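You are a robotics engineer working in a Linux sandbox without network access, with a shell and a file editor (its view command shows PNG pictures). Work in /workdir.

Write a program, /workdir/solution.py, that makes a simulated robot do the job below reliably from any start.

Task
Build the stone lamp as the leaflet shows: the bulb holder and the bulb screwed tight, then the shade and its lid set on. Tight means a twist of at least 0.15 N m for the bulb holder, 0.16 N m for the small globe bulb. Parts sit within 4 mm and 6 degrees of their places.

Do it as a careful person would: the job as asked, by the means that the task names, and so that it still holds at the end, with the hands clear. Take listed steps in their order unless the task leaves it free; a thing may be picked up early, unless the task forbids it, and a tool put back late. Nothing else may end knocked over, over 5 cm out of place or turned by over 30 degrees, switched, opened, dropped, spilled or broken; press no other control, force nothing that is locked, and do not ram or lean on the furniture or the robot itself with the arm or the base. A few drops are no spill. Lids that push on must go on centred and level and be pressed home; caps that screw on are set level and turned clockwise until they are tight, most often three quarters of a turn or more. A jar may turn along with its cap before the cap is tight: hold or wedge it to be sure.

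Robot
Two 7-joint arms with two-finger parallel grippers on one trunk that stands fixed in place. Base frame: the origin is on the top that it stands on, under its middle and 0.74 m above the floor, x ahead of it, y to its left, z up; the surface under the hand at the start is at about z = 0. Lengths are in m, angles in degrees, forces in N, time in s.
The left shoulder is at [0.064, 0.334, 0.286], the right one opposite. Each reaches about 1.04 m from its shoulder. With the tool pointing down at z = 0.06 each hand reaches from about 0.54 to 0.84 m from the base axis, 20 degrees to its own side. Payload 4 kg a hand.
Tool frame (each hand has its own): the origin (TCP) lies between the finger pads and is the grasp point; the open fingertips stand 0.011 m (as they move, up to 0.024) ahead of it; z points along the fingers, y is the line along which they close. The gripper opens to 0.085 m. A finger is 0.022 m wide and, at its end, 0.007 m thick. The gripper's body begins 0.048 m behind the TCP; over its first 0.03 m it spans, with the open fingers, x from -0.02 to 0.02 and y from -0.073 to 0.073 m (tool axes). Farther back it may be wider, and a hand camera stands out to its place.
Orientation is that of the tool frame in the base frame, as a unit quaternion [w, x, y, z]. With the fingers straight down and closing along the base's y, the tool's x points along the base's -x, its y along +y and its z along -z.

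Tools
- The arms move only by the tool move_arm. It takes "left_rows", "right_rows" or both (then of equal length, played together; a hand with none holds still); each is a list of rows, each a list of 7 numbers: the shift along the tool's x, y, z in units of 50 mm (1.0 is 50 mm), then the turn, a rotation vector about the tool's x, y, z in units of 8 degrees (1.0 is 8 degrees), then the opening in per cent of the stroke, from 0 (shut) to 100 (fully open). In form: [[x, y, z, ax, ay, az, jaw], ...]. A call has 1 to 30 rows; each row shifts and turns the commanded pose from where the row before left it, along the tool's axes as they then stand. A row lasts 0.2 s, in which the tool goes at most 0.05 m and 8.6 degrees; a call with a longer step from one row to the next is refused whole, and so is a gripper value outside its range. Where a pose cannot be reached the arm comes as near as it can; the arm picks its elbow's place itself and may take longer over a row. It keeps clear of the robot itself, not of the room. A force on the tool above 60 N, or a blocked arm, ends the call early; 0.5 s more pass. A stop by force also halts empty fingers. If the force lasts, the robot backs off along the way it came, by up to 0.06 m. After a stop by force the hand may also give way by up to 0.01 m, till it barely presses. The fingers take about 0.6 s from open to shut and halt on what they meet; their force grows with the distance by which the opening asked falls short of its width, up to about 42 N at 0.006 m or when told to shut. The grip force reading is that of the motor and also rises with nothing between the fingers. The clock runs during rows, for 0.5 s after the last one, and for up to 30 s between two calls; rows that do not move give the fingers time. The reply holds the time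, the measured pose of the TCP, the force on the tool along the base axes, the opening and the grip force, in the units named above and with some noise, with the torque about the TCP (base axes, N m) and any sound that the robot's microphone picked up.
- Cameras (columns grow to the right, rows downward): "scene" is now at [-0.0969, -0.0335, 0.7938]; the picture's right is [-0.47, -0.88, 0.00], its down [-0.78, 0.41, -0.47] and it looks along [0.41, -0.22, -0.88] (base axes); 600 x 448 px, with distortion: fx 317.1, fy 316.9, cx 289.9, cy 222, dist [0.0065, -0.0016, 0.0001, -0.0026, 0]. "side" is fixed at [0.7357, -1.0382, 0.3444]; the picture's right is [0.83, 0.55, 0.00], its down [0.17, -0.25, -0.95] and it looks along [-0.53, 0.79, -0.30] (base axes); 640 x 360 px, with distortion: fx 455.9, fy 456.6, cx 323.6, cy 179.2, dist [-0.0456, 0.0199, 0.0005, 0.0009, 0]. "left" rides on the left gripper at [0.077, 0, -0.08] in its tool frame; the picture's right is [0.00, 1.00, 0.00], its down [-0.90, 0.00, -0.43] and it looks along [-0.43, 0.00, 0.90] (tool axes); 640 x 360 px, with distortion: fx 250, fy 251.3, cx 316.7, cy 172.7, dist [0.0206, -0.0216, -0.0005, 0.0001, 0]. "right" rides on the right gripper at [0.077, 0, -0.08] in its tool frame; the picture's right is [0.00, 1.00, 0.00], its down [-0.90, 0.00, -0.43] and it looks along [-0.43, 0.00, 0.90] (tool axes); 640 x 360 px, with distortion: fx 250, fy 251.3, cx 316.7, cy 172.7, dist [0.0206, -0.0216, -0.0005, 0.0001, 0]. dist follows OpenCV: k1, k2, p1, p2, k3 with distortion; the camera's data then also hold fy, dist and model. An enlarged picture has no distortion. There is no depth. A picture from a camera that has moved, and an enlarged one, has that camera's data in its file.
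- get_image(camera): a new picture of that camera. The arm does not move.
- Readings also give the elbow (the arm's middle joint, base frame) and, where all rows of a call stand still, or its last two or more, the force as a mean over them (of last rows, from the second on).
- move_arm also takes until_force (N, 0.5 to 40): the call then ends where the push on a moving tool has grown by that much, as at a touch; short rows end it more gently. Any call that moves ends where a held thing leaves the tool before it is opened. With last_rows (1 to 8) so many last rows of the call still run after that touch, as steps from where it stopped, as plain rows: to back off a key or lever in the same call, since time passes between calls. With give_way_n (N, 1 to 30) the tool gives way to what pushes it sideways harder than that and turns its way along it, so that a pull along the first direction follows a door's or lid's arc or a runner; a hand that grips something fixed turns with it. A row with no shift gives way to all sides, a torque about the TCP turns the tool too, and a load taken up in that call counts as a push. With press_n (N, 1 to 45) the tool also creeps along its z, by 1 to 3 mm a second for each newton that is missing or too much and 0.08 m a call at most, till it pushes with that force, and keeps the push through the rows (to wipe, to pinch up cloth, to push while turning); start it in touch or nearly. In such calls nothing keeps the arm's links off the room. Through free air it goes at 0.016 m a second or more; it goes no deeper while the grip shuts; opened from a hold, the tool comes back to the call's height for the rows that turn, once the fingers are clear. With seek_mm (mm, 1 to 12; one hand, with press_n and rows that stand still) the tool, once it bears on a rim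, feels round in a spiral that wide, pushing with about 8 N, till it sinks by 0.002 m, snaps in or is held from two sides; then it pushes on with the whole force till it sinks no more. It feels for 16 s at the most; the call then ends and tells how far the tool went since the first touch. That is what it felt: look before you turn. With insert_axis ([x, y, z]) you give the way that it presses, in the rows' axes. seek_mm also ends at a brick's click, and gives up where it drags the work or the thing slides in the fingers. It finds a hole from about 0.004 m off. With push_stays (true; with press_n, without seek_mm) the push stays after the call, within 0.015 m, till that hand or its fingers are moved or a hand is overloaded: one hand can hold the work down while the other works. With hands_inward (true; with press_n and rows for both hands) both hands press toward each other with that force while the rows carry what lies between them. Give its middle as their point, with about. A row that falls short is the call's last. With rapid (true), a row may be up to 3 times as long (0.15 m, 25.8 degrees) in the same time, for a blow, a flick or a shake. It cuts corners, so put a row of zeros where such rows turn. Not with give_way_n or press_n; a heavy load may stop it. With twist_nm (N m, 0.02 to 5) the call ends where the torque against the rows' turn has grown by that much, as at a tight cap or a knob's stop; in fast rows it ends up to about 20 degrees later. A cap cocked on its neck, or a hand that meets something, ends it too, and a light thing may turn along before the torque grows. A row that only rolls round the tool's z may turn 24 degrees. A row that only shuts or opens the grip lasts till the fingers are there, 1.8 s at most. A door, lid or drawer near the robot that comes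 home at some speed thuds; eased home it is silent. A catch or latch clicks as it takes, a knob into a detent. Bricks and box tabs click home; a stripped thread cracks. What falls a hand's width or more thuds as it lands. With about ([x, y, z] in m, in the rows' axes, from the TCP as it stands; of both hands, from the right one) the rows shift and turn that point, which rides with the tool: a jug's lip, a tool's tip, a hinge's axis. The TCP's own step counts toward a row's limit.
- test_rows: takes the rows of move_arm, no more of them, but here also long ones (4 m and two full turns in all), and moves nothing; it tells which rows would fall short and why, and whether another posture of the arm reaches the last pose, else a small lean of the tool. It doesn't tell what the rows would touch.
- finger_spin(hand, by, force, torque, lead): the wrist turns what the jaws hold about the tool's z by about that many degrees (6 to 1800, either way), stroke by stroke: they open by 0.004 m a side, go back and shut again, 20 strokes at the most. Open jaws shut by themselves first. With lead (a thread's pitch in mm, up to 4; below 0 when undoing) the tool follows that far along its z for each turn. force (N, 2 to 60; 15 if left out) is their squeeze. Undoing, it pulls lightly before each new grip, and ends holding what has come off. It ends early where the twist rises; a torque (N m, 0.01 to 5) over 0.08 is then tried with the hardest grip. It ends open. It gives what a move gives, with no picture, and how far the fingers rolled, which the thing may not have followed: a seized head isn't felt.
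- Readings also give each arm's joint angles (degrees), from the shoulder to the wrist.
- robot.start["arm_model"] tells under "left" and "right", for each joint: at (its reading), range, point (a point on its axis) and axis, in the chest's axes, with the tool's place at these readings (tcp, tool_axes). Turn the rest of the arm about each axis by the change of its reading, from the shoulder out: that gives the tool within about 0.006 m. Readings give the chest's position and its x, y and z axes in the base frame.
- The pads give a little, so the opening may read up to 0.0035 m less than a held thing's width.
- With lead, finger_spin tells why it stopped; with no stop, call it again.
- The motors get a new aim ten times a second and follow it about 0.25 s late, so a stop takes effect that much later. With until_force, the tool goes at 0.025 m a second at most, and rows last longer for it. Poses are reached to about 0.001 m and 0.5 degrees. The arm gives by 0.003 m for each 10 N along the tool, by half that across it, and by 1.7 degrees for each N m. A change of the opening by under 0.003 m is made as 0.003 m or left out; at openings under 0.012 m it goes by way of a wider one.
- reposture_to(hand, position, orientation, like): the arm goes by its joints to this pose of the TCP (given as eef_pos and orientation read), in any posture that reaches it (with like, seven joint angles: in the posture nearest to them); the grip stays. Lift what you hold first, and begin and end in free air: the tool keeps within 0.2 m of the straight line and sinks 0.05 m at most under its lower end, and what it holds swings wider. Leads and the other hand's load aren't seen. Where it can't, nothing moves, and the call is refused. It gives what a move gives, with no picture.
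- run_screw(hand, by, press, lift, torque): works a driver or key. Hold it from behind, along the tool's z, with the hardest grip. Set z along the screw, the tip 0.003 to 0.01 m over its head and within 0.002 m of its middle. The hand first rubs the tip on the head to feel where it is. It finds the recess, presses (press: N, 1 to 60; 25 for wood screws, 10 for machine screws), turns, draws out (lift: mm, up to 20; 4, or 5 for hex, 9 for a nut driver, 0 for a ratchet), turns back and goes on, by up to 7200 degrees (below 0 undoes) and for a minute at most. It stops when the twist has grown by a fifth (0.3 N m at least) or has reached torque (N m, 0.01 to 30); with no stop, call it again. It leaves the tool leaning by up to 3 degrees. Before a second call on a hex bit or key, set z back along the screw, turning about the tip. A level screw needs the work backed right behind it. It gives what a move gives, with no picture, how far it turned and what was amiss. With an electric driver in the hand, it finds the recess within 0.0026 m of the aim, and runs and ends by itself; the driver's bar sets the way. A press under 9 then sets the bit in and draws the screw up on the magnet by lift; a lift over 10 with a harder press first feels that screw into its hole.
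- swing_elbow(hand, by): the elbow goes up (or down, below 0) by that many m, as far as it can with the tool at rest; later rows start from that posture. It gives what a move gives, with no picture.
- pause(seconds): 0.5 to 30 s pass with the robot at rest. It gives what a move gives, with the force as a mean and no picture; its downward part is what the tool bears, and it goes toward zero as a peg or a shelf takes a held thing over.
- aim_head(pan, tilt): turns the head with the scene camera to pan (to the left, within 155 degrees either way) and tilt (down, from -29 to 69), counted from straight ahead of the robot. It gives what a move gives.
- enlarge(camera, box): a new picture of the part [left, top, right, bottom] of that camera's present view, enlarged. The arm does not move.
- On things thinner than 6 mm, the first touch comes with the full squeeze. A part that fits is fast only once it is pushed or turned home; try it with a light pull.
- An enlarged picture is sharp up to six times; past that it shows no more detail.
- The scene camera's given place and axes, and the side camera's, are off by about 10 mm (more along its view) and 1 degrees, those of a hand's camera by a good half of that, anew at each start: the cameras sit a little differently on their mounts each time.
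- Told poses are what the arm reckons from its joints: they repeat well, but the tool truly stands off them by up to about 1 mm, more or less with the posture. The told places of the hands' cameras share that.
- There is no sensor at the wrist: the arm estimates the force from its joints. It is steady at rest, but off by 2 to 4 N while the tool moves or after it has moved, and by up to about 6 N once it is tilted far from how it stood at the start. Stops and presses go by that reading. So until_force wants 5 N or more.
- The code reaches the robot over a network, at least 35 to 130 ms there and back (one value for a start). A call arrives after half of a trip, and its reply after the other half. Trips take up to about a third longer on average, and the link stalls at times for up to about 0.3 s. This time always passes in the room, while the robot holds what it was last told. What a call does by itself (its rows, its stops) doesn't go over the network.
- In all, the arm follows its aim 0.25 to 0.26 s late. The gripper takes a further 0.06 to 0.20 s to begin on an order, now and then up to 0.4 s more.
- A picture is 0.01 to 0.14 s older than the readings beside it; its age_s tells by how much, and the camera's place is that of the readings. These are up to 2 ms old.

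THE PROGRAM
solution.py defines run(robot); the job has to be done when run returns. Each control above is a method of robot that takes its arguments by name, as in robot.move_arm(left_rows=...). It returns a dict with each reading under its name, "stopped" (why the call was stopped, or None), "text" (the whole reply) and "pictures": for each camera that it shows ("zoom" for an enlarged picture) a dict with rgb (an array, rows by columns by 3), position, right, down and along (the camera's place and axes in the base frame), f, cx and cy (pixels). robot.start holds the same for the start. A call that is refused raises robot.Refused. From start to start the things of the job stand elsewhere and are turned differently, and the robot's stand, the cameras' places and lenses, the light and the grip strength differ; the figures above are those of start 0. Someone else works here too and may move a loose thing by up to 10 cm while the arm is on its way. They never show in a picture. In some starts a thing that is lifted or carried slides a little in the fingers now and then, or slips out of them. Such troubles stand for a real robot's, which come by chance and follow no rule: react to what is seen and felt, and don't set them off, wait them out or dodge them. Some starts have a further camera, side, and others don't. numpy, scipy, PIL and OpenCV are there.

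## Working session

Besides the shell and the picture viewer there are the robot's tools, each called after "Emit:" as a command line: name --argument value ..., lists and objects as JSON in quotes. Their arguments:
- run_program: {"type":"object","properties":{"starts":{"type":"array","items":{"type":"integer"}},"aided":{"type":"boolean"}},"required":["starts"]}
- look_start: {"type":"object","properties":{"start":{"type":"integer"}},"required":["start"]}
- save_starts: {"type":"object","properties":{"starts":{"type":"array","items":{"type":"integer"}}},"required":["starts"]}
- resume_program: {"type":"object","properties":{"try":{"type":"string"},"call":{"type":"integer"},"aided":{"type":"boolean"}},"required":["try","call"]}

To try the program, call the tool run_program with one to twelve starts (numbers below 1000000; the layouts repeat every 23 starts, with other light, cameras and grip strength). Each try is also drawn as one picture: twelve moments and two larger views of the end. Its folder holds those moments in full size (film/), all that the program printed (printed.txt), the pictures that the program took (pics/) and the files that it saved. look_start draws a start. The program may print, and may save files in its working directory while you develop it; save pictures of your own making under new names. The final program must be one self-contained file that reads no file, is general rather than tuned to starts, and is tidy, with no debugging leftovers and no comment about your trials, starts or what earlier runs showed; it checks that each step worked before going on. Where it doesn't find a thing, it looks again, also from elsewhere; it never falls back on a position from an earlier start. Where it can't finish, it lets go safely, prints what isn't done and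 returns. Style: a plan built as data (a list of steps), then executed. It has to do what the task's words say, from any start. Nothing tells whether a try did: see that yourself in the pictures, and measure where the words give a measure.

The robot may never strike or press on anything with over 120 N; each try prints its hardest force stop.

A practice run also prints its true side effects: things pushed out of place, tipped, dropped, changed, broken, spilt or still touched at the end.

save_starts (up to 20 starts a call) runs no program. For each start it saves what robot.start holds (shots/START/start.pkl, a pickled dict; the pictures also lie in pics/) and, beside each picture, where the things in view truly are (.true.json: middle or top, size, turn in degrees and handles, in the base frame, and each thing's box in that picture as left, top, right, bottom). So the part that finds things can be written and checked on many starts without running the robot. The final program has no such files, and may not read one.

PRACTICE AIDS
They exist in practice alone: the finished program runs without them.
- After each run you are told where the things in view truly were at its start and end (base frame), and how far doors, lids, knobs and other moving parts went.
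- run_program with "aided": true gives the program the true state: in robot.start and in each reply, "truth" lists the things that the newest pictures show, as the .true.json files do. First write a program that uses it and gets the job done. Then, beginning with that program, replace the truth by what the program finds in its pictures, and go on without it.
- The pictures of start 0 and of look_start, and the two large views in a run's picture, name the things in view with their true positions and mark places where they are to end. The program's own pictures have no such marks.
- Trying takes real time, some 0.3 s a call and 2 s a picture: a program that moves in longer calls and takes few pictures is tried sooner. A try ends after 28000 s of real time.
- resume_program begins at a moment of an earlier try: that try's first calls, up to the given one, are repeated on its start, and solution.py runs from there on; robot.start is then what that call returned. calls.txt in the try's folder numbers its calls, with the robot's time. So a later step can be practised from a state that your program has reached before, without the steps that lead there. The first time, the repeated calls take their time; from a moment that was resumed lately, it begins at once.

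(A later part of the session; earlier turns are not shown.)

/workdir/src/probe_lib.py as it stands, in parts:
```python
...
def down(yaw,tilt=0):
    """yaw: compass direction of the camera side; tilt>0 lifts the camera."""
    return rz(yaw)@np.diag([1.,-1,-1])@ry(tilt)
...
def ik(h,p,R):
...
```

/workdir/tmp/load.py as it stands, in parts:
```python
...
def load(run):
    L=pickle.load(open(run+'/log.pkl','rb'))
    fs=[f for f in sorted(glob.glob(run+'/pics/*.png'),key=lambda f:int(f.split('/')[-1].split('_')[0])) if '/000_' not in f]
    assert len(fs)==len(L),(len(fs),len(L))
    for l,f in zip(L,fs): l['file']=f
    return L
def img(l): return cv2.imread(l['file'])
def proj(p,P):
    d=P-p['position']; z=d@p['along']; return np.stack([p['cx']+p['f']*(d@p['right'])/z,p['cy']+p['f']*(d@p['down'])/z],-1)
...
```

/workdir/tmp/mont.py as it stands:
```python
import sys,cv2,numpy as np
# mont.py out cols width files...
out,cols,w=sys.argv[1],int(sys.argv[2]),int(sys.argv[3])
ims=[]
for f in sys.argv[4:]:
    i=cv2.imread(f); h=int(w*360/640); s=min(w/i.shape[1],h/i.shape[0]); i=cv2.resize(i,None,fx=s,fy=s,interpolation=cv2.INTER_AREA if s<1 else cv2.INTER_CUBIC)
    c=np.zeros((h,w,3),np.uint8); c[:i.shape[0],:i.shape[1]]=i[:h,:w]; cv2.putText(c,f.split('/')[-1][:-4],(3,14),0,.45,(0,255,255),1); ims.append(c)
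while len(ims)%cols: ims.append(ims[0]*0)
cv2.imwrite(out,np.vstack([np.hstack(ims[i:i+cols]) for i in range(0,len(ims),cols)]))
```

Emit:
run_program --starts '[0,1,2,3,4,5,6,7,8,9,10,11]' --aided true

```text
start 0: the program ran to its end; ended at 27 s after 35 calls; force stops 0; side effects: none; picture: runs/009_start0/film.png
truly, at the start (base frame, m): green stone disc middle [0.409, -0.009, 0.019], turned -180.0 degrees; brass spacer middle [0.458, -0.504, 0.017], turned -87.0 degrees; red stone disc middle [0.304, 0.035, 0.019], turned -160.0 degrees; brass spacer middle [0.417, -0.529, 0.017], turned 83.0 degrees; blue stone disc middle [0.28, -0.363, 0.019], turned -167.0 degrees; brass spacer middle [0.501, -0.466, 0.017], turned -122.0 degrees; yellow stone disc middle [0.322, 0.14, 0.007], turned -10.0 degrees; brass spacer middle [0.398, -0.421, 0.017], turned 121.0 degrees; purple stone disc middle [0.475, -0.084, 0.019], turned -130.0 degrees; brass spacer middle [0.358, -0.632, 0.005], turned 119.0 degrees; white stone disc middle [0.239, -0.046, 0.014], turned 131.0 degrees; amber lamp shade middle [0.375, -0.344, 0.051], turned 177.0 degrees; brass shade lid middle [0.503, -0.595, 0.026], turned -30.0 degrees; bulb holder middle [0.302, -0.454, 0.03], turned 170.0 degrees; small globe bulb middle [0.431, -0.6, 0.025], turned -3.0 degrees; lamp leaflet middle [0.627, -0.03, 0.133], turned -90.0 degrees
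truly, at the end (base frame, m): green stone disc middle [0.409, -0.009, 0.019], turned -180.0 degrees; brass spacer middle [0.458, -0.504, 0.017], turned -87.0 degrees; red stone disc middle [0.304, 0.035, 0.019], turned -160.0 degrees; brass spacer middle [0.417, -0.529, 0.017], turned 83.0 degrees; blue stone disc middle [0.28, -0.363, 0.019], turned -167.0 degrees; brass spacer middle [0.501, -0.466, 0.017], turned -122.0 degrees; yellow stone disc middle [0.322, 0.14, 0.007], turned -10.0 degrees; brass spacer middle [0.398, -0.421, 0.017], turned 121.0 degrees; purple stone disc middle [0.475, -0.084, 0.019], turned -130.0 degrees; brass spacer middle [0.358, -0.632, 0.005], turned 119.0 degrees; white stone disc middle [0.239, -0.046, 0.014], turned 131.0 degrees; amber lamp shade middle [0.375, -0.344, 0.051], turned 177.0 degrees; brass shade lid middle [0.503, -0.595, 0.026], turned -30.0 degrees; bulb holder middle [0.302, -0.454, 0.03], turned 170.0 degrees; small globe bulb middle [0.431, -0.6, 0.025], turned -3.0 degrees; lamp leaflet middle [0.627, -0.03, 0.133], turned -90.0 degrees

start 1: the program ran to its end; ended at 28 s after 35 calls; force stops 0; side effects: none; picture: runs/009_start1/film.png
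truly, at the start (base frame, m): green stone disc middle [0.34, 0.485, 0.019], turned -90.0 degrees; brass spacer middle [0.354, 0.044, 0.017], turned 75.0 degrees; red stone disc middle [0.373, 0.605, 0.019], turned -52.0 degrees; brass spacer middle [0.31, 0.192, 0.017], turned 123.0 degrees; blue stone disc middle [0.164, 0.415, 0.019], turned -150.0 degrees; brass spacer middle [0.375, 0.19, 0.017], turned 139.0 degrees; yellow stone disc middle [0.164, 0.493, 0.019], turned -177.0 degrees; brass spacer middle [0.36, -0.168, 0.005], turned 47.0 degrees; purple stone disc middle [0.367, 0.397, 0.019], turned 100.0 degrees; brass spacer middle [0.257, 0.185, 0.017], turned 128.0 degrees; white stone disc middle [0.264, 0.478, 0.019], turned 119.0 degrees; amber lamp shade middle [0.39, 0.118, 0.051], turned -11.0 degrees; brass shade lid middle [0.426, -0.099, 0.021], turned -77.0 degrees; bulb holder middle [0.192, 0.005, 0.03], turned -45.0 degrees; small globe bulb middle [0.253, 0.098, 0.025], turned 36.0 degrees; lamp leaflet middle [0.532, 0.46, 0.133], turned -90.0 degrees
truly, at the end (base frame, m): green stone disc middle [0.34, 0.485, 0.019], turned -90.0 degrees; brass spacer middle [0.354, 0.044, 0.017], turned 75.0 degrees; red stone disc middle [0.373, 0.605, 0.019], turned -52.0 degrees; brass spacer middle [0.31, 0.192, 0.017], turned 123.0 degrees; blue stone disc middle [0.164, 0.415, 0.019], turned -150.0 degrees; brass spacer middle [0.375, 0.19, 0.017], turned 139.0 degrees; yellow stone disc middle [0.164, 0.493, 0.019], turned -177.0 degrees; brass spacer middle [0.36, -0.168, 0.005], turned 47.0 degrees; purple stone disc middle [0.367, 0.397, 0.019], turned 100.0 degrees; brass spacer middle [0.257, 0.185, 0.017], turned 128.0 degrees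; white stone disc middle [0.264, 0.478, 0.019], turned 119.0 degrees; amber lamp shade middle [0.39, 0.118, 0.051], turned -11.0 degrees; brass shade lid middle [0.426, -0.099, 0.021], turned -77.0 degrees; bulb holder middle [0.192, 0.005, 0.03], turned -45.0 degrees; small globe bulb middle [0.253, 0.098, 0.025], turned 36.0 degrees; lamp leaflet middle [0.532, 0.46, 0.133], turned -90.0 degrees

start 2: the program ran to its end; ended at 29 s after 36 calls; force stops 0; side effects: none; picture: runs/009_start2/film.png
truly, at the start (base frame, m): green stone disc middle [0.38, 0.431, 0.019], turned -167.0 degrees; brass spacer middle [0.357, 0.072, 0.017], turned -112.0 degrees; red stone disc middle [0.227, 0.635, 0.013], turned 173.0 degrees; brass spacer middle [0.275, 0.163, 0.017], turned -165.0 degrees; blue stone disc middle [0.16, 0.456, 0.019], turned -177.0 degrees; brass spacer middle [0.357, 0.009, 0.017], turned 91.0 degrees; yellow stone disc middle [0.361, 0.584, 0.019], turned -95.0 degrees; brass spacer middle [0.392, 0.177, 0.017], turned -49.0 degrees; purple stone disc middle [0.386, 0.293, 0.019], turned -9.0 degrees; brass spacer middle [0.352, 0.233, 0.017], turned 121.0 degrees; white stone disc middle [0.141, 0.566, 0.015], turned -153.0 degrees; amber lamp shade middle [0.286, -0.152, 0.039], turned -168.0 degrees; brass shade lid middle [0.287, 0.064, 0.026], turned 89.0 degrees; bulb holder middle [0.2, 0.074, 0.03], turned 105.0 degrees; small globe bulb middle [0.226, -0.029, 0.031], turned 48.0 degrees; lamp leaflet middle [0.527, 0.47, 0.133], turned -90.0 degrees
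truly, at the end (base frame, m): green stone disc middle [0.38, 0.431, 0.019], turned -167.0 degrees; brass spacer middle [0.357, 0.072, 0.017], turned -112.0 degrees; red stone disc middle [0.227, 0.635, 0.013], turned 173.0 degrees; brass spacer middle [0.275, 0.163, 0.017], turned -165.0 degrees; blue stone disc middle [0.16, 0.456, 0.019], turned -177.0 degrees; brass spacer middle [0.357, 0.009, 0.017], turned 91.0 degrees; yellow stone disc middle [0.361, 0.584, 0.019], turned -95.0 degrees; brass spacer middle [0.392, 0.177, 0.017], turned -49.0 degrees; purple stone disc middle [0.386, 0.293, 0.019], turned -9.0 degrees; brass spacer middle [0.352, 0.233, 0.017], turned 121.0 degrees; white stone disc middle [0.141, 0.566, 0.015], turned -153.0 degrees; amber lamp shade middle [0.286, -0.152, 0.039], turned -168.0 degrees; brass shade lid middle [0.287, 0.064, 0.026], turned 89.0 degrees; bulb holder middle [0.2, 0.074, 0.03], turned 105.0 degrees; small globe bulb middle [0.226, -0.029, 0.031], turned 48.0 degrees; lamp leaflet middle [0.527, 0.47, 0.133], turned -90.0 degrees

start 3: the program ran to its end; ended at 29 s after 35 calls; force stops 0; side effects: none; picture: runs/009_start3/film.png
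truly, at the start (base frame, m): green stone disc middle [0.325, 0.291, 0.019], turned -180.0 degrees; brass spacer middle [0.396, -0.234, 0.017], turned -140.0 degrees; red stone disc middle [0.167, 0.424, 0.014], turned -164.0 degrees; brass spacer middle [0.379, -0.338, 0.005], turned -26.0 degrees; blue stone disc middle [0.263, 0.391, 0.019], turned 131.0 degrees; brass spacer middle [0.226, -0.197, 0.017], turned -67.0 degrees; yellow stone disc middle [0.359, 0.362, 0.019], turned -90.0 degrees; brass spacer middle [0.418, 0.02, 0.011], turned -35.0 degrees; purple stone disc middle [0.392, 0.243, 0.019], turned -100.0 degrees; brass spacer middle [0.251, -0.017, 0.017], turned 34.0 degrees; white stone disc middle [0.202, 0.322, 0.019], turned -82.0 degrees; amber lamp shade middle [0.317, -0.261, 0.051], turned -142.0 degrees; brass shade lid middle [0.219, -0.332, 0.02], turned 84.0 degrees; bulb holder middle [0.371, 0.122, 0.03], turned 103.0 degrees; small globe bulb middle [0.229, -0.061, 0.025], turned 132.0 degrees; lamp leaflet middle [0.527, 0.27, 0.133], turned -90.0 degrees
truly, at the end (base frame, m): green stone disc middle [0.325, 0.291, 0.019], turned -180.0 degrees; brass spacer middle [0.396, -0.234, 0.017], turned -140.0 degrees; red stone disc middle [0.167, 0.424, 0.014], turned -164.0 degrees; brass spacer middle [0.379, -0.338, 0.005], turned -26.0 degrees; blue stone disc middle [0.263, 0.391, 0.019], turned 131.0 degrees; brass spacer middle [0.226, -0.197, 0.017], turned -67.0 degrees; yellow stone disc middle [0.359, 0.362, 0.019], turned -90.0 degrees; brass spacer middle [0.418, 0.02, 0.011], turned -35.0 degrees; purple stone disc middle [0.392, 0.243, 0.019], turned -100.0 degrees; brass spacer middle [0.251, -0.017, 0.017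], turned 34.0 degrees; white stone disc middle [0.202, 0.322, 0.019], turned -82.0 degrees; amber lamp shade middle [0.317, -0.261, 0.051], turned -142.0 degrees; brass shade lid middle [0.219, -0.332, 0.02], turned 84.0 degrees; bulb holder middle [0.371, 0.122, 0.03], turned 103.0 degrees; small globe bulb middle [0.229, -0.061, 0.025], turned 132.0 degrees; lamp leaflet middle [0.527, 0.27, 0.133], turned -90.0 degrees

start 4: the program ran to its end; ended at 29 s after 35 calls; force stops 0; side effects: none; picture: runs/009_start4/film.png
truly, at the start (base frame, m): green stone disc middle [0.34, 0.485, 0.019], turned -90.0 degrees; brass spacer middle [0.383, 0.149, 0.017], turned 126.0 degrees; red stone disc middle [0.372, 0.316, 0.019], turned -22.0 degrees; brass spacer middle [0.239, 0.19, 0.017], turned -103.0 degrees; blue stone disc middle [0.152, 0.463, 0.019], turned 34.0 degrees; brass spacer middle [0.338, 0.126, 0.017], turned 95.0 degrees; yellow stone disc middle [0.37, 0.637, 0.007], turned -138.0 degrees; brass spacer middle [0.409, 0.22, 0.017], turned 58.0 degrees; purple stone disc middle [0.386, 0.395, 0.019], turned -87.0 degrees; brass spacer middle [0.274, -0.117, 0.011], turned 146.0 degrees; white stone disc middle [0.26, 0.448, 0.019], turned -95.0 degrees; amber lamp shade middle [0.432, 0.037, 0.046], turned 63.0 degrees; brass shade lid middle [0.423, -0.094, 0.022], turned 21.0 degrees; bulb holder middle [0.211, 0.089, 0.03], turned -79.0 degrees; small globe bulb middle [0.22, -0.065, 0.044], turned -90.0 degrees; lamp leaflet middle [0.527, 0.47, 0.133], turned -90.0 degrees
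truly, at the end (base frame, m): green stone disc middle [0.34, 0.485, 0.019], turned -90.0 degrees; brass spacer middle [0.383, 0.149, 0.017], turned 126.0 degrees; red stone disc middle [0.372, 0.316, 0.019], turned -22.0 degrees; brass spacer middle [0.239, 0.19, 0.017], turned -103.0 degrees; blue stone disc middle [0.152, 0.463, 0.019], turned 34.0 degrees; brass spacer middle [0.338, 0.126, 0.017], turned 95.0 degrees; yellow stone disc middle [0.37, 0.637, 0.007], turned -138.0 degrees; brass spacer middle [0.409, 0.22, 0.017], turned 58.0 degrees; purple stone disc middle [0.386, 0.395, 0.019], turned -87.0 degrees; brass spacer middle [0.274, -0.117, 0.011], turned 146.0 degrees; white stone disc middle [0.26, 0.448, 0.019], turned -95.0 degrees; amber lamp shade middle [0.432, 0.037, 0.046], turned 63.0 degrees; brass shade lid middle [0.423, -0.094, 0.022], turned 21.0 degrees; bulb holder middle [0.211, 0.089, 0.03], turned -79.0 degrees; small globe bulb middle [0.22, -0.065, 0.044], turned -90.0 degrees; lamp leaflet middle [0.527, 0.47, 0.133], turned -90.0 degrees

start 5: the program ran to its end; ended at 27 s after 35 calls; force stops 0; side effects: none; picture: runs/009_start5/film.png
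truly, at the start (base frame, m): green stone disc middle [0.473, 0.005, 0.019], turned -62.0 degrees; brass spacer middle [0.523, -0.297, 0.005], turned -18.0 degrees; red stone disc middle [0.383, 0.119, 0.016], turned 149.0 degrees; brass spacer middle [0.408, -0.409, 0.017], turned 167.0 degrees; blue stone disc middle [0.451, -0.135, 0.019], turned 177.0 degrees; brass spacer middle [0.341, -0.405, 0.017], turned -176.0 degrees; yellow stone disc middle [0.483, 0.138, 0.007], turned 85.0 degrees; brass spacer middle [0.469, -0.284, 0.017], turned 173.0 degrees; purple stone disc middle [0.245, 0.053, 0.017], turned 140.0 degrees; brass spacer middle [0.419, -0.633, 0.005], turned 64.0 degrees; white stone disc middle [0.238, -0.108, 0.014], turned -95.0 degrees; amber lamp shade middle [0.338, -0.333, 0.051], turned 76.0 degrees; brass shade lid middle [0.392, -0.478, 0.026], turned -90.0 degrees; bulb holder middle [0.302, -0.47, 0.03], turned -90.0 degrees; small globe bulb middle [0.555, -0.518, 0.014], turned -100.0 degrees; lamp leaflet middle [0.627, -0.03, 0.133], turned -90.0 degrees
truly, at the end (base frame, m): green stone disc middle [0.473, 0.005, 0.019], turned -62.0 degrees; brass spacer middle [0.523, -0.297, 0.005], turned -18.0 degrees; red stone disc middle [0.383, 0.119, 0.016], turned 149.0 degrees; brass spacer middle [0.408, -0.409, 0.017], turned 167.0 degrees; blue stone disc middle [0.451, -0.135, 0.019], turned 177.0 degrees; brass spacer middle [0.341, -0.405, 0.017], turned -176.0 degrees; yellow stone disc middle [0.483, 0.138, 0.007], turned 85.0 degrees; brass spacer middle [0.469, -0.284, 0.017], turned 173.0 degrees; purple stone disc middle [0.245, 0.053, 0.017], turned 140.0 degrees; brass spacer middle [0.419, -0.633, 0.005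], turned 64.0 degrees; white stone disc middle [0.238, -0.108, 0.014], turned -95.0 degrees; amber lamp shade middle [0.338, -0.333, 0.051], turned 76.0 degrees; brass shade lid middle [0.392, -0.478, 0.026], turned -90.0 degrees; bulb holder middle [0.302, -0.47, 0.03], turned -90.0 degrees; small globe bulb middle [0.555, -0.518, 0.014], turned -100.0 degrees; lamp leaflet middle [0.627, -0.03, 0.133], turned -90.0 degrees

start 6: the program ran to its end; ended at 30 s after 35 calls; force stops 0; side effects: none; picture: runs/009_start6/film.png
truly, at the start (base frame, m): green stone disc middle [0.336, 0.351, 0.019], turned -173.0 degrees; brass spacer middle [0.267, -0.22, 0.017], turned 154.0 degrees; red stone disc middle [0.219, 0.266, 0.019], turned -48.0 degrees; brass spacer middle [0.407, -0.059, 0.017], turned 109.0 degrees; blue stone disc middle [0.178, 0.163, 0.019], turned 34.0 degrees; brass spacer middle [0.388, -0.294, 0.017], turned -114.0 degrees; yellow stone disc middle [0.241, 0.37, 0.015], turned 25.0 degrees; brass spacer middle [0.238, -0.06, 0.017], turned 69.0 degrees; purple stone disc middle [0.386, 0.048, 0.019], turned -78.0 degrees; brass spacer middle [0.42, -0.101, 0.011], turned 90.0 degrees; white stone disc middle [0.152, 0.364, 0.016], turned -25.0 degrees; amber lamp shade middle [0.376, -0.389, 0.045], turned -80.0 degrees; brass shade lid middle [0.396, -0.196, 0.026], turned -57.0 degrees; bulb holder middle [0.186, -0.15, 0.03], turned 151.0 degrees; small globe bulb middle [0.285, -0.351, 0.025], turned -114.0 degrees; lamp leaflet middle [0.524, 0.205, 0.133], turned -90.0 degrees
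truly, at the end (base frame, m): green stone disc middle [0.336, 0.351, 0.019], turned -173.0 degrees; brass spacer middle [0.267, -0.22, 0.017], turned 154.0 degrees; red stone disc middle [0.219, 0.266, 0.019], turned -48.0 degrees; brass spacer middle [0.407, -0.059, 0.017], turned 109.0 degrees; blue stone disc middle [0.178, 0.163, 0.019], turned 34.0 degrees; brass spacer middle [0.388, -0.294, 0.017], turned -114.0 degrees; yellow stone disc middle [0.241, 0.37, 0.015], turned 25.0 degrees; brass spacer middle [0.238, -0.06, 0.017], turned 69.0 degrees; purple stone disc middle [0.386, 0.048, 0.019], turned -78.0 degrees; brass spacer middle [0.42, -0.101, 0.011], turned 90.0 degrees; white stone disc middle [0.152, 0.364, 0.016], turned -25.0 degrees; amber lamp shade middle [0.376, -0.389, 0.045], turned -80.0 degrees; brass shade lid middle [0.396, -0.196, 0.026], turned -57.0 degrees; bulb holder middle [0.186, -0.15, 0.03], turned 151.0 degrees; small globe bulb middle [0.285, -0.351, 0.025], turned -114.0 degrees; lamp leaflet middle [0.524, 0.205, 0.133], turned -90.0 degrees

start 7: the program ran to its end; ended at 30 s after 35 calls; force stops 0; side effects: none; picture: runs/009_start7/film.png
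truly, at the start (base frame, m): green stone disc middle [0.145, 0.079, 0.017], turned -8.0 degrees; brass spacer middle [0.281, -0.407, 0.017], turned -17.0 degrees; red stone disc middle [0.369, 0.092, 0.019], turned -100.0 degrees; brass spacer middle [0.313, -0.367, 0.017], turned 106.0 degrees; blue stone disc middle [0.285, 0.13, 0.013], turned -36.0 degrees; brass spacer middle [0.386, -0.494, 0.017], turned -56.0 degrees; yellow stone disc middle [0.371, -0.176, 0.019], turned 169.0 degrees; brass spacer middle [0.294, -0.328, 0.017], turned 179.0 degrees; purple stone disc middle [0.176, -0.329, 0.019], turned -77.0 degrees; brass spacer middle [0.228, -0.376, 0.017], turned 108.0 degrees; white stone disc middle [0.198, -0.077, 0.019], turned -155.0 degrees; amber lamp shade middle [0.378, -0.64, 0.039], turned -153.0 degrees; brass shade lid middle [0.292, -0.478, 0.026], turned -90.0 degrees; bulb holder middle [0.205, -0.451, 0.03], turned 22.0 degrees; small globe bulb middle [0.375, -0.37, 0.025], turned -103.0 degrees; lamp leaflet middle [0.527, -0.03, 0.133], turned -90.0 degrees
truly, at the end (base frame, m): green stone disc middle [0.145, 0.079, 0.017], turned -8.0 degrees; brass spacer middle [0.281, -0.407, 0.017], turned -17.0 degrees; red stone disc middle [0.369, 0.092, 0.019], turned -100.0 degrees; brass spacer middle [0.313, -0.367, 0.017], turned 106.0 degrees; blue stone disc middle [0.285, 0.13, 0.013], turned -36.0 degrees; brass spacer middle [0.386, -0.494, 0.017], turned -56.0 degrees; yellow stone disc middle [0.371, -0.176, 0.019], turned 169.0 degrees; brass spacer middle [0.294, -0.328, 0.017], turned 179.0 degrees; purple stone disc middle [0.176, -0.329, 0.019], turned -77.0 degrees; brass spacer middle [0.228, -0.376, 0.017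], turned 108.0 degrees; white stone disc middle [0.198, -0.077, 0.019], turned -155.0 degrees; amber lamp shade middle [0.378, -0.64, 0.039], turned -153.0 degrees; brass shade lid middle [0.292, -0.478, 0.026], turned -90.0 degrees; bulb holder middle [0.205, -0.451, 0.03], turned 22.0 degrees; small globe bulb middle [0.375, -0.37, 0.025], turned -103.0 degrees; lamp leaflet middle [0.527, -0.03, 0.133], turned -90.0 degrees

start 8: the program ran to its end; ended at 31 s after 35 calls; force stops 0; side effects: none; picture: runs/009_start8/film.png
truly, at the start (base frame, m): green stone disc middle [0.364, -0.192, 0.019], turned 59.0 degrees; brass spacer middle [0.329, -0.545, 0.017], turned 26.0 degrees; red stone disc middle [0.28, 0.133, 0.013], turned -123.0 degrees; brass spacer middle [0.287, -0.545, 0.017], turned -151.0 degrees; blue stone disc middle [0.183, -0.008, 0.019], turned 105.0 degrees; brass spacer middle [0.22, -0.36, 0.017], turned -100.0 degrees; yellow stone disc middle [0.358, 0.129, 0.013], turned 175.0 degrees; brass spacer middle [0.249, -0.638, 0.005], turned 134.0 degrees; purple stone disc middle [0.229, -0.106, 0.019], turned -73.0 degrees; brass spacer middle [0.325, -0.373, 0.017], turned -128.0 degrees; white stone disc middle [0.085, -0.014, 0.007], turned 40.0 degrees; amber lamp shade middle [0.394, -0.652, 0.039], turned 84.0 degrees; brass shade lid middle [0.337, -0.478, 0.026], turned 179.0 degrees; bulb holder middle [0.199, -0.48, 0.03], turned -173.0 degrees; small globe bulb middle [0.398, -0.415, 0.026], turned -56.0 degrees; lamp leaflet middle [0.529, -0.03, 0.133], turned -90.0 degrees
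truly, at the end (base frame, m): green stone disc middle [0.364, -0.192, 0.019], turned 59.0 degrees; brass spacer middle [0.329, -0.545, 0.017], turned 26.0 degrees; red stone disc middle [0.28, 0.133, 0.013], turned -123.0 degrees; brass spacer middle [0.287, -0.545, 0.017], turned -151.0 degrees; blue stone disc middle [0.183, -0.008, 0.019], turned 105.0 degrees; brass spacer middle [0.22, -0.36, 0.017], turned -100.0 degrees; yellow stone disc middle [0.358, 0.129, 0.013], turned 175.0 degrees; brass spacer middle [0.249, -0.638, 0.005], turned 134.0 degrees; purple stone disc middle [0.229, -0.106, 0.019], turned -73.0 degrees; brass spacer middle [0.325, -0.373, 0.017], turned -128.0 degrees; white stone disc middle [0.085, -0.014, 0.007], turned 40.0 degrees; amber lamp shade middle [0.394, -0.652, 0.039], turned 84.0 degrees; brass shade lid middle [0.337, -0.478, 0.026], turned 179.0 degrees; bulb holder middle [0.199, -0.48, 0.03], turned -173.0 degrees; small globe bulb middle [0.398, -0.415, 0.026], turned -56.0 degrees; lamp leaflet middle [0.529, -0.03, 0.133], turned -90.0 degrees

start 9: the program ran to its end; ended at 29 s after 36 calls; force stops 0; side effects: none; picture: runs/009_start9/film.png
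truly, at the start (base frame, m): green stone disc middle [0.3, 0.445, 0.019], turned 167.0 degrees; brass spacer middle [0.365, 0.172, 0.017], turned -64.0 degrees; red stone disc middle [0.281, 0.638, 0.007], turned -69.0 degrees; brass spacer middle [0.24, 0.193, 0.017], turned 94.0 degrees; blue stone disc middle [0.188, 0.395, 0.019], turned 14.0 degrees; brass spacer middle [0.319, 0.154, 0.017], turned -154.0 degrees; yellow stone disc middle [0.213, 0.542, 0.019], turned -93.0 degrees; brass spacer middle [0.367, 0.259, 0.017], turned 161.0 degrees; purple stone disc middle [0.388, 0.367, 0.019], turned -111.0 degrees; brass spacer middle [0.381, -0.14, 0.005], turned -68.0 degrees; white stone disc middle [0.371, 0.449, 0.019], turned -13.0 degrees; amber lamp shade middle [0.219, -0.143, 0.039], turned -169.0 degrees; brass shade lid middle [0.229, 0.121, 0.026], turned -80.0 degrees; bulb holder middle [0.187, 0.02, 0.03], turned -164.0 degrees; small globe bulb middle [0.316, 0.036, 0.025], turned -57.0 degrees; lamp leaflet middle [0.527, 0.47, 0.133], turned -90.0 degrees
truly, at the end (base frame, m): green stone disc middle [0.3, 0.445, 0.019], turned 167.0 degrees; brass spacer middle [0.365, 0.172, 0.017], turned -64.0 degrees; red stone disc middle [0.281, 0.638, 0.007], turned -69.0 degrees; brass spacer middle [0.24, 0.193, 0.017], turned 94.0 degrees; blue stone disc middle [0.188, 0.395, 0.019], turned 14.0 degrees; brass spacer middle [0.319, 0.154, 0.017], turned -154.0 degrees; yellow stone disc middle [0.213, 0.542, 0.019], turned -93.0 degrees; brass spacer middle [0.367, 0.259, 0.017], turned 161.0 degrees; purple stone disc middle [0.388, 0.367, 0.019], turned -111.0 degrees; brass spacer middle [0.381, -0.14, 0.005], turned -68.0 degrees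; white stone disc middle [0.371, 0.449, 0.019], turned -13.0 degrees; amber lamp shade middle [0.219, -0.143, 0.039], turned -169.0 degrees; brass shade lid middle [0.229, 0.121, 0.026], turned -80.0 degrees; bulb holder middle [0.187, 0.02, 0.03], turned -164.0 degrees; small globe bulb middle [0.316, 0.036, 0.025], turned -57.0 degrees; lamp leaflet middle [0.527, 0.47, 0.133], turned -90.0 degrees

start 10: the program ran to its end; ended at 30 s after 35 calls; force stops 0; side effects: none; picture: runs/009_start10/film.png
truly, at the start (base frame, m): green stone disc middle [0.236, 0.056, 0.015], turned 100.0 degrees; brass spacer middle [0.338, -0.403, 0.017], turned 105.0 degrees; red stone disc middle [0.444, -0.056, 0.019], turned 133.0 degrees; brass spacer middle [0.451, -0.335, 0.017], turned -33.0 degrees; blue stone disc middle [0.481, 0.046, 0.019], turned 94.0 degrees; brass spacer middle [0.508, -0.552, 0.017], turned 120.0 degrees; yellow stone disc middle [0.414, 0.14, 0.007], turned -161.0 degrees; brass spacer middle [0.414, -0.632, 0.005], turned -122.0 degrees; purple stone disc middle [0.465, -0.147, 0.019], turned -123.0 degrees; brass spacer middle [0.337, -0.656, 0.005], turned -130.0 degrees; white stone disc middle [0.242, -0.191, 0.015], turned 7.0 degrees; amber lamp shade middle [0.445, -0.568, 0.051], turned -90.0 degrees; brass shade lid middle [0.392, -0.478, 0.026], turned -90.0 degrees; bulb holder middle [0.294, -0.481, 0.03], turned 47.0 degrees; small globe bulb middle [0.386, -0.404, 0.026], turned 174.0 degrees; lamp leaflet middle [0.625, -0.058, 0.133], turned -89.0 degrees
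truly, at the end (base frame, m): green stone disc middle [0.236, 0.056, 0.015], turned 100.0 degrees; brass spacer middle [0.338, -0.403, 0.017], turned 105.0 degrees; red stone disc middle [0.444, -0.056, 0.019], turned 133.0 degrees; brass spacer middle [0.451, -0.335, 0.017], turned -33.0 degrees; blue stone disc middle [0.481, 0.046, 0.019], turned 94.0 degrees; brass spacer middle [0.508, -0.552, 0.017], turned 120.0 degrees; yellow stone disc middle [0.414, 0.14, 0.007], turned -161.0 degrees; brass spacer middle [0.414, -0.632, 0.005], turned -122.0 degrees; purple stone disc middle [0.465, -0.147, 0.019], turned -123.0 degrees; brass spacer middle [0.337, -0.656, 0.005], turned -130.0 degrees; white stone disc middle [0.242, -0.191, 0.015], turned 7.0 degrees; amber lamp shade middle [0.445, -0.568, 0.051], turned -90.0 degrees; brass shade lid middle [0.392, -0.478, 0.026], turned -90.0 degrees; bulb holder middle [0.294, -0.481, 0.03], turned 47.0 degrees; small globe bulb middle [0.386, -0.404, 0.026], turned 174.0 degrees; lamp leaflet middle [0.625, -0.058, 0.133], turned -89.0 degrees

start 11: the program ran to its end; ended at 29 s after 35 calls; force stops 0; side effects: none; picture: runs/009_start11/film.png
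truly, at the start (base frame, m): green stone disc middle [0.162, 0.101, 0.019], turned 85.0 degrees; brass spacer middle [0.255, -0.361, 0.017], turned -166.0 degrees; red stone disc middle [0.288, 0.137, 0.007], turned 79.0 degrees; brass spacer middle [0.424, -0.577, 0.005], turned -22.0 degrees; blue stone disc middle [0.177, -0.097, 0.019], turned 109.0 degrees; brass spacer middle [0.297, -0.382, 0.017], turned -135.0 degrees; yellow stone disc middle [0.382, 0.071, 0.019], turned 95.0 degrees; brass spacer middle [0.225, -0.526, 0.017], turned -57.0 degrees; purple stone disc middle [0.391, -0.155, 0.019], turned 88.0 degrees; brass spacer middle [0.377, -0.542, 0.017], turned 6.0 degrees; white stone disc middle [0.203, 0.004, 0.019], turned -105.0 degrees; amber lamp shade middle [0.389, -0.34, 0.051], turned -47.0 degrees; brass shade lid middle [0.31, -0.559, 0.026], turned 160.0 degrees; bulb holder middle [0.182, -0.39, 0.03], turned -114.0 degrees; small globe bulb middle [0.271, -0.681, 0.013], turned 145.0 degrees; lamp leaflet middle [0.527, -0.03, 0.133], turned -90.0 degrees
truly, at the end (base frame, m): green stone disc middle [0.162, 0.101, 0.019], turned 85.0 degrees; brass spacer middle [0.255, -0.361, 0.017], turned -166.0 degrees; red stone disc middle [0.288, 0.137, 0.007], turned 79.0 degrees; brass spacer middle [0.424, -0.577, 0.005], turned -22.0 degrees; blue stone disc middle [0.177, -0.097, 0.019], turned 109.0 degrees; brass spacer middle [0.297, -0.382, 0.017], turned -135.0 degrees; yellow stone disc middle [0.382, 0.071, 0.019], turned 95.0 degrees; brass spacer middle [0.225, -0.526, 0.017], turned -57.0 degrees; purple stone disc middle [0.391, -0.155, 0.019], turned 88.0 degrees; brass spacer middle [0.377, -0.542, 0.017],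 turned 6.0 degrees; white stone disc middle [0.203, 0.004, 0.019], turned -105.0 degrees; amber lamp shade middle [0.389, -0.34, 0.051], turned -47.0 degrees; brass shade lid middle [0.31, -0.559, 0.026], turned 160.0 degrees; bulb holder middle [0.182, -0.39, 0.03], turned -114.0 degrees; small globe bulb middle [0.271, -0.681, 0.013], turned 145.0 degrees; lamp leaflet middle [0.527, -0.03, 0.133], turned -90.0 degrees
```

```bash
cd /workdir
python3 tmp/mont.py tmp/a.png 4 480 $(ls runs/009_start6/pics/*.png | grep -v 000_ | head -28)
```

```text
(no output)
```

View /workdir/tmp/a.png

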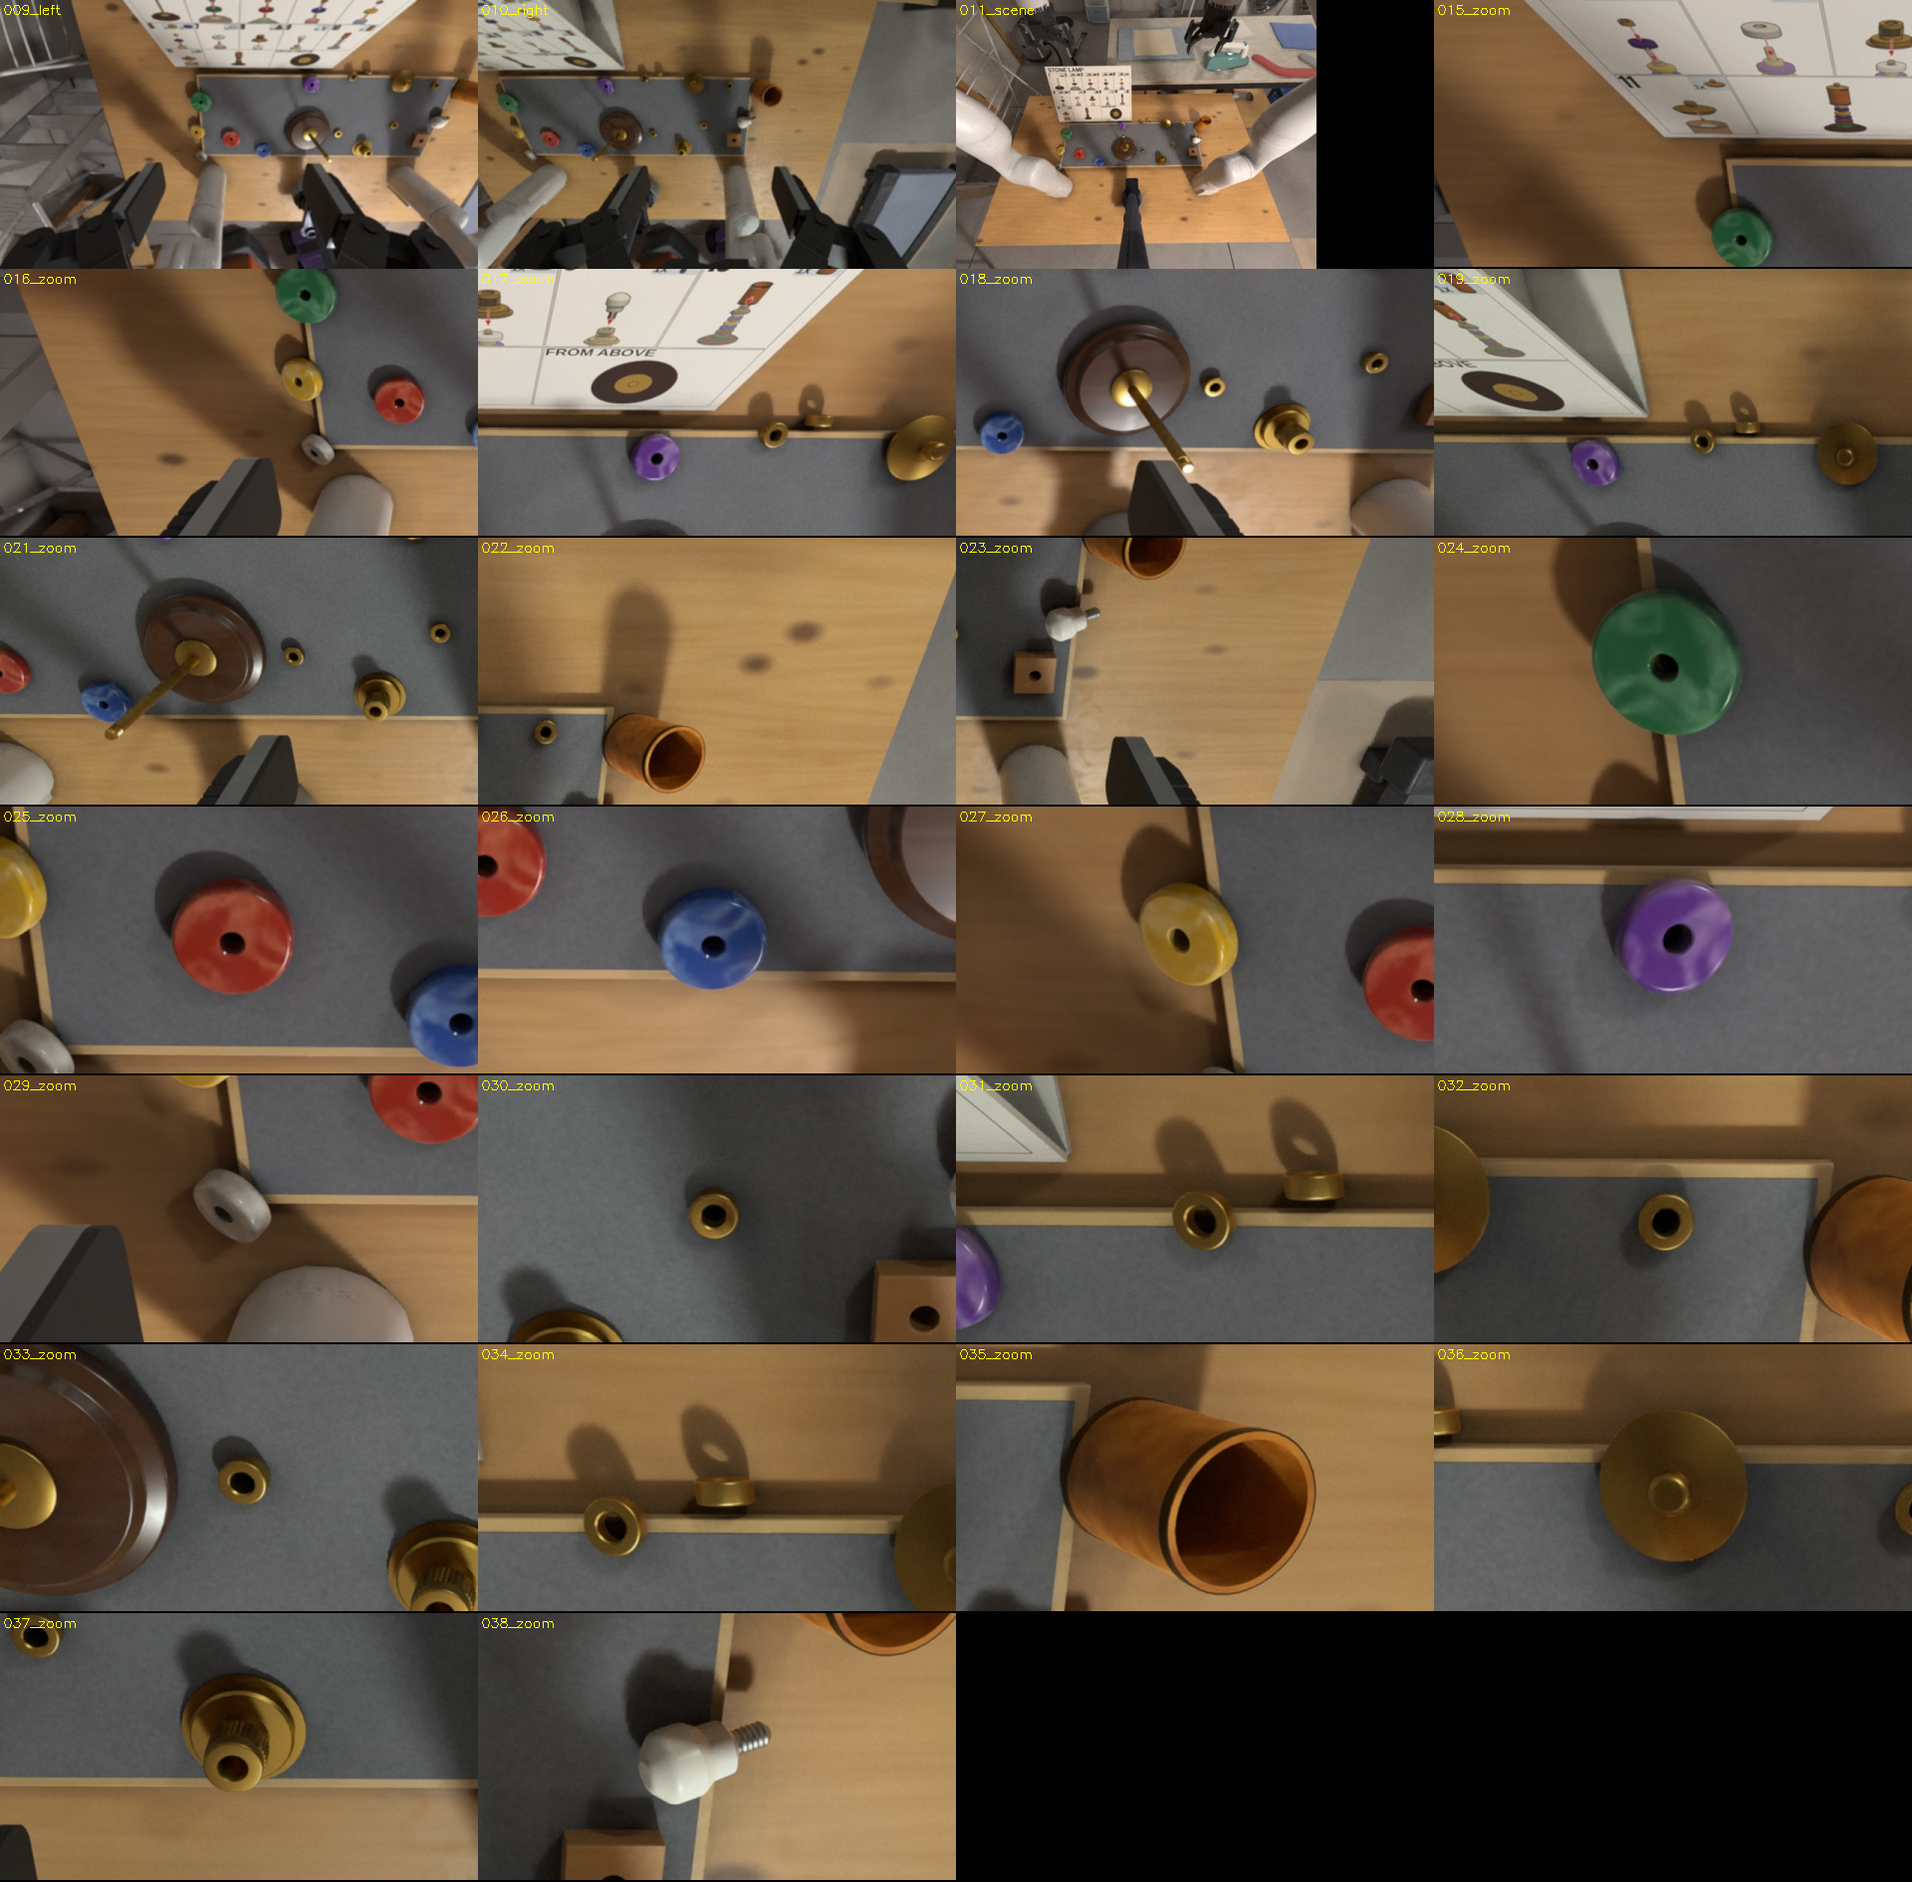

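```bash
cd /workdir; cat > tmp/chroma.py <<'E'
import sys; sys.path.insert(0,'tmp')
from load import *
out=[]
for s in map(int,sys.argv[1:]):
    L=load(f'runs/009_start{s}')
    T=[l for l in L if l['tag']=='tile'][0]['truth']; T=T['things'] if isinstance(T,dict) else T
    tiles=[l for l in L if l['tag']=='tile' and l['cam']=='right']
    c=np.array(tiles[0]['st']['right_eef_pos'])
    xs=c[0]+np.arange(.12,-.30,-.001); ys=c[1]+np.arange(.3,-.3,-.001)
    P=np.stack(np.broadcast_arrays(xs[:,None],ys[None],.015),-1)
    M=np.zeros(P.shape,'f4')
    for l in tiles:
        uv=proj(l['pic'],P).astype('f4'); ok=(uv[...,0]>1)&(uv[...,0]<638)&(uv[...,1]>1)&(uv[...,1]<358)
        im=cv2.GaussianBlur(img(l).astype('f4'),(0,0),1.)
        w=cv2.remap(im,uv[...,0],uv[...,1],cv2.INTER_LINEAR); M[ok]=w[ok]
    lg=np.log(M+6)
    b=lg[150:330,150:400].reshape(-1,3); ch=b-b.mean(1,keepdims=True); ref=np.median(ch,0); print(s,ref,np.exp(np.median(b.mean(1))))
    lg=lg-ref
    u=lg[...,2]-lg[...,0]; v=lg[...,1]-lg[...,0]   # R-B, G-B
    a=cv2.applyColorMap(np.clip(u/1.8*255,0,255).astype('u1'),cv2.COLORMAP_TURBO)
    e=cv2.applyColorMap(np.clip((v-.62*u)/.5*255+128,0,255).astype('u1'),cv2.COLORMAP_TURBO)
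    out.append(np.hstack([M.astype('u1'),a,e]))
cv2.imwrite('tmp/a.png',np.vstack(out))
E
python3 tmp/chroma.py 6 3 5 10
```

```text
6 [-0.01300859  0.00947142  0.00534534] 80.686646
3 [-0.00316763 -0.0109663   0.01468349] 97.569916
5 [ 0.04432654 -0.01010132 -0.03280234] 112.665955
10 [-0.00719118 -0.01049232  0.01947784] 98.63741
```

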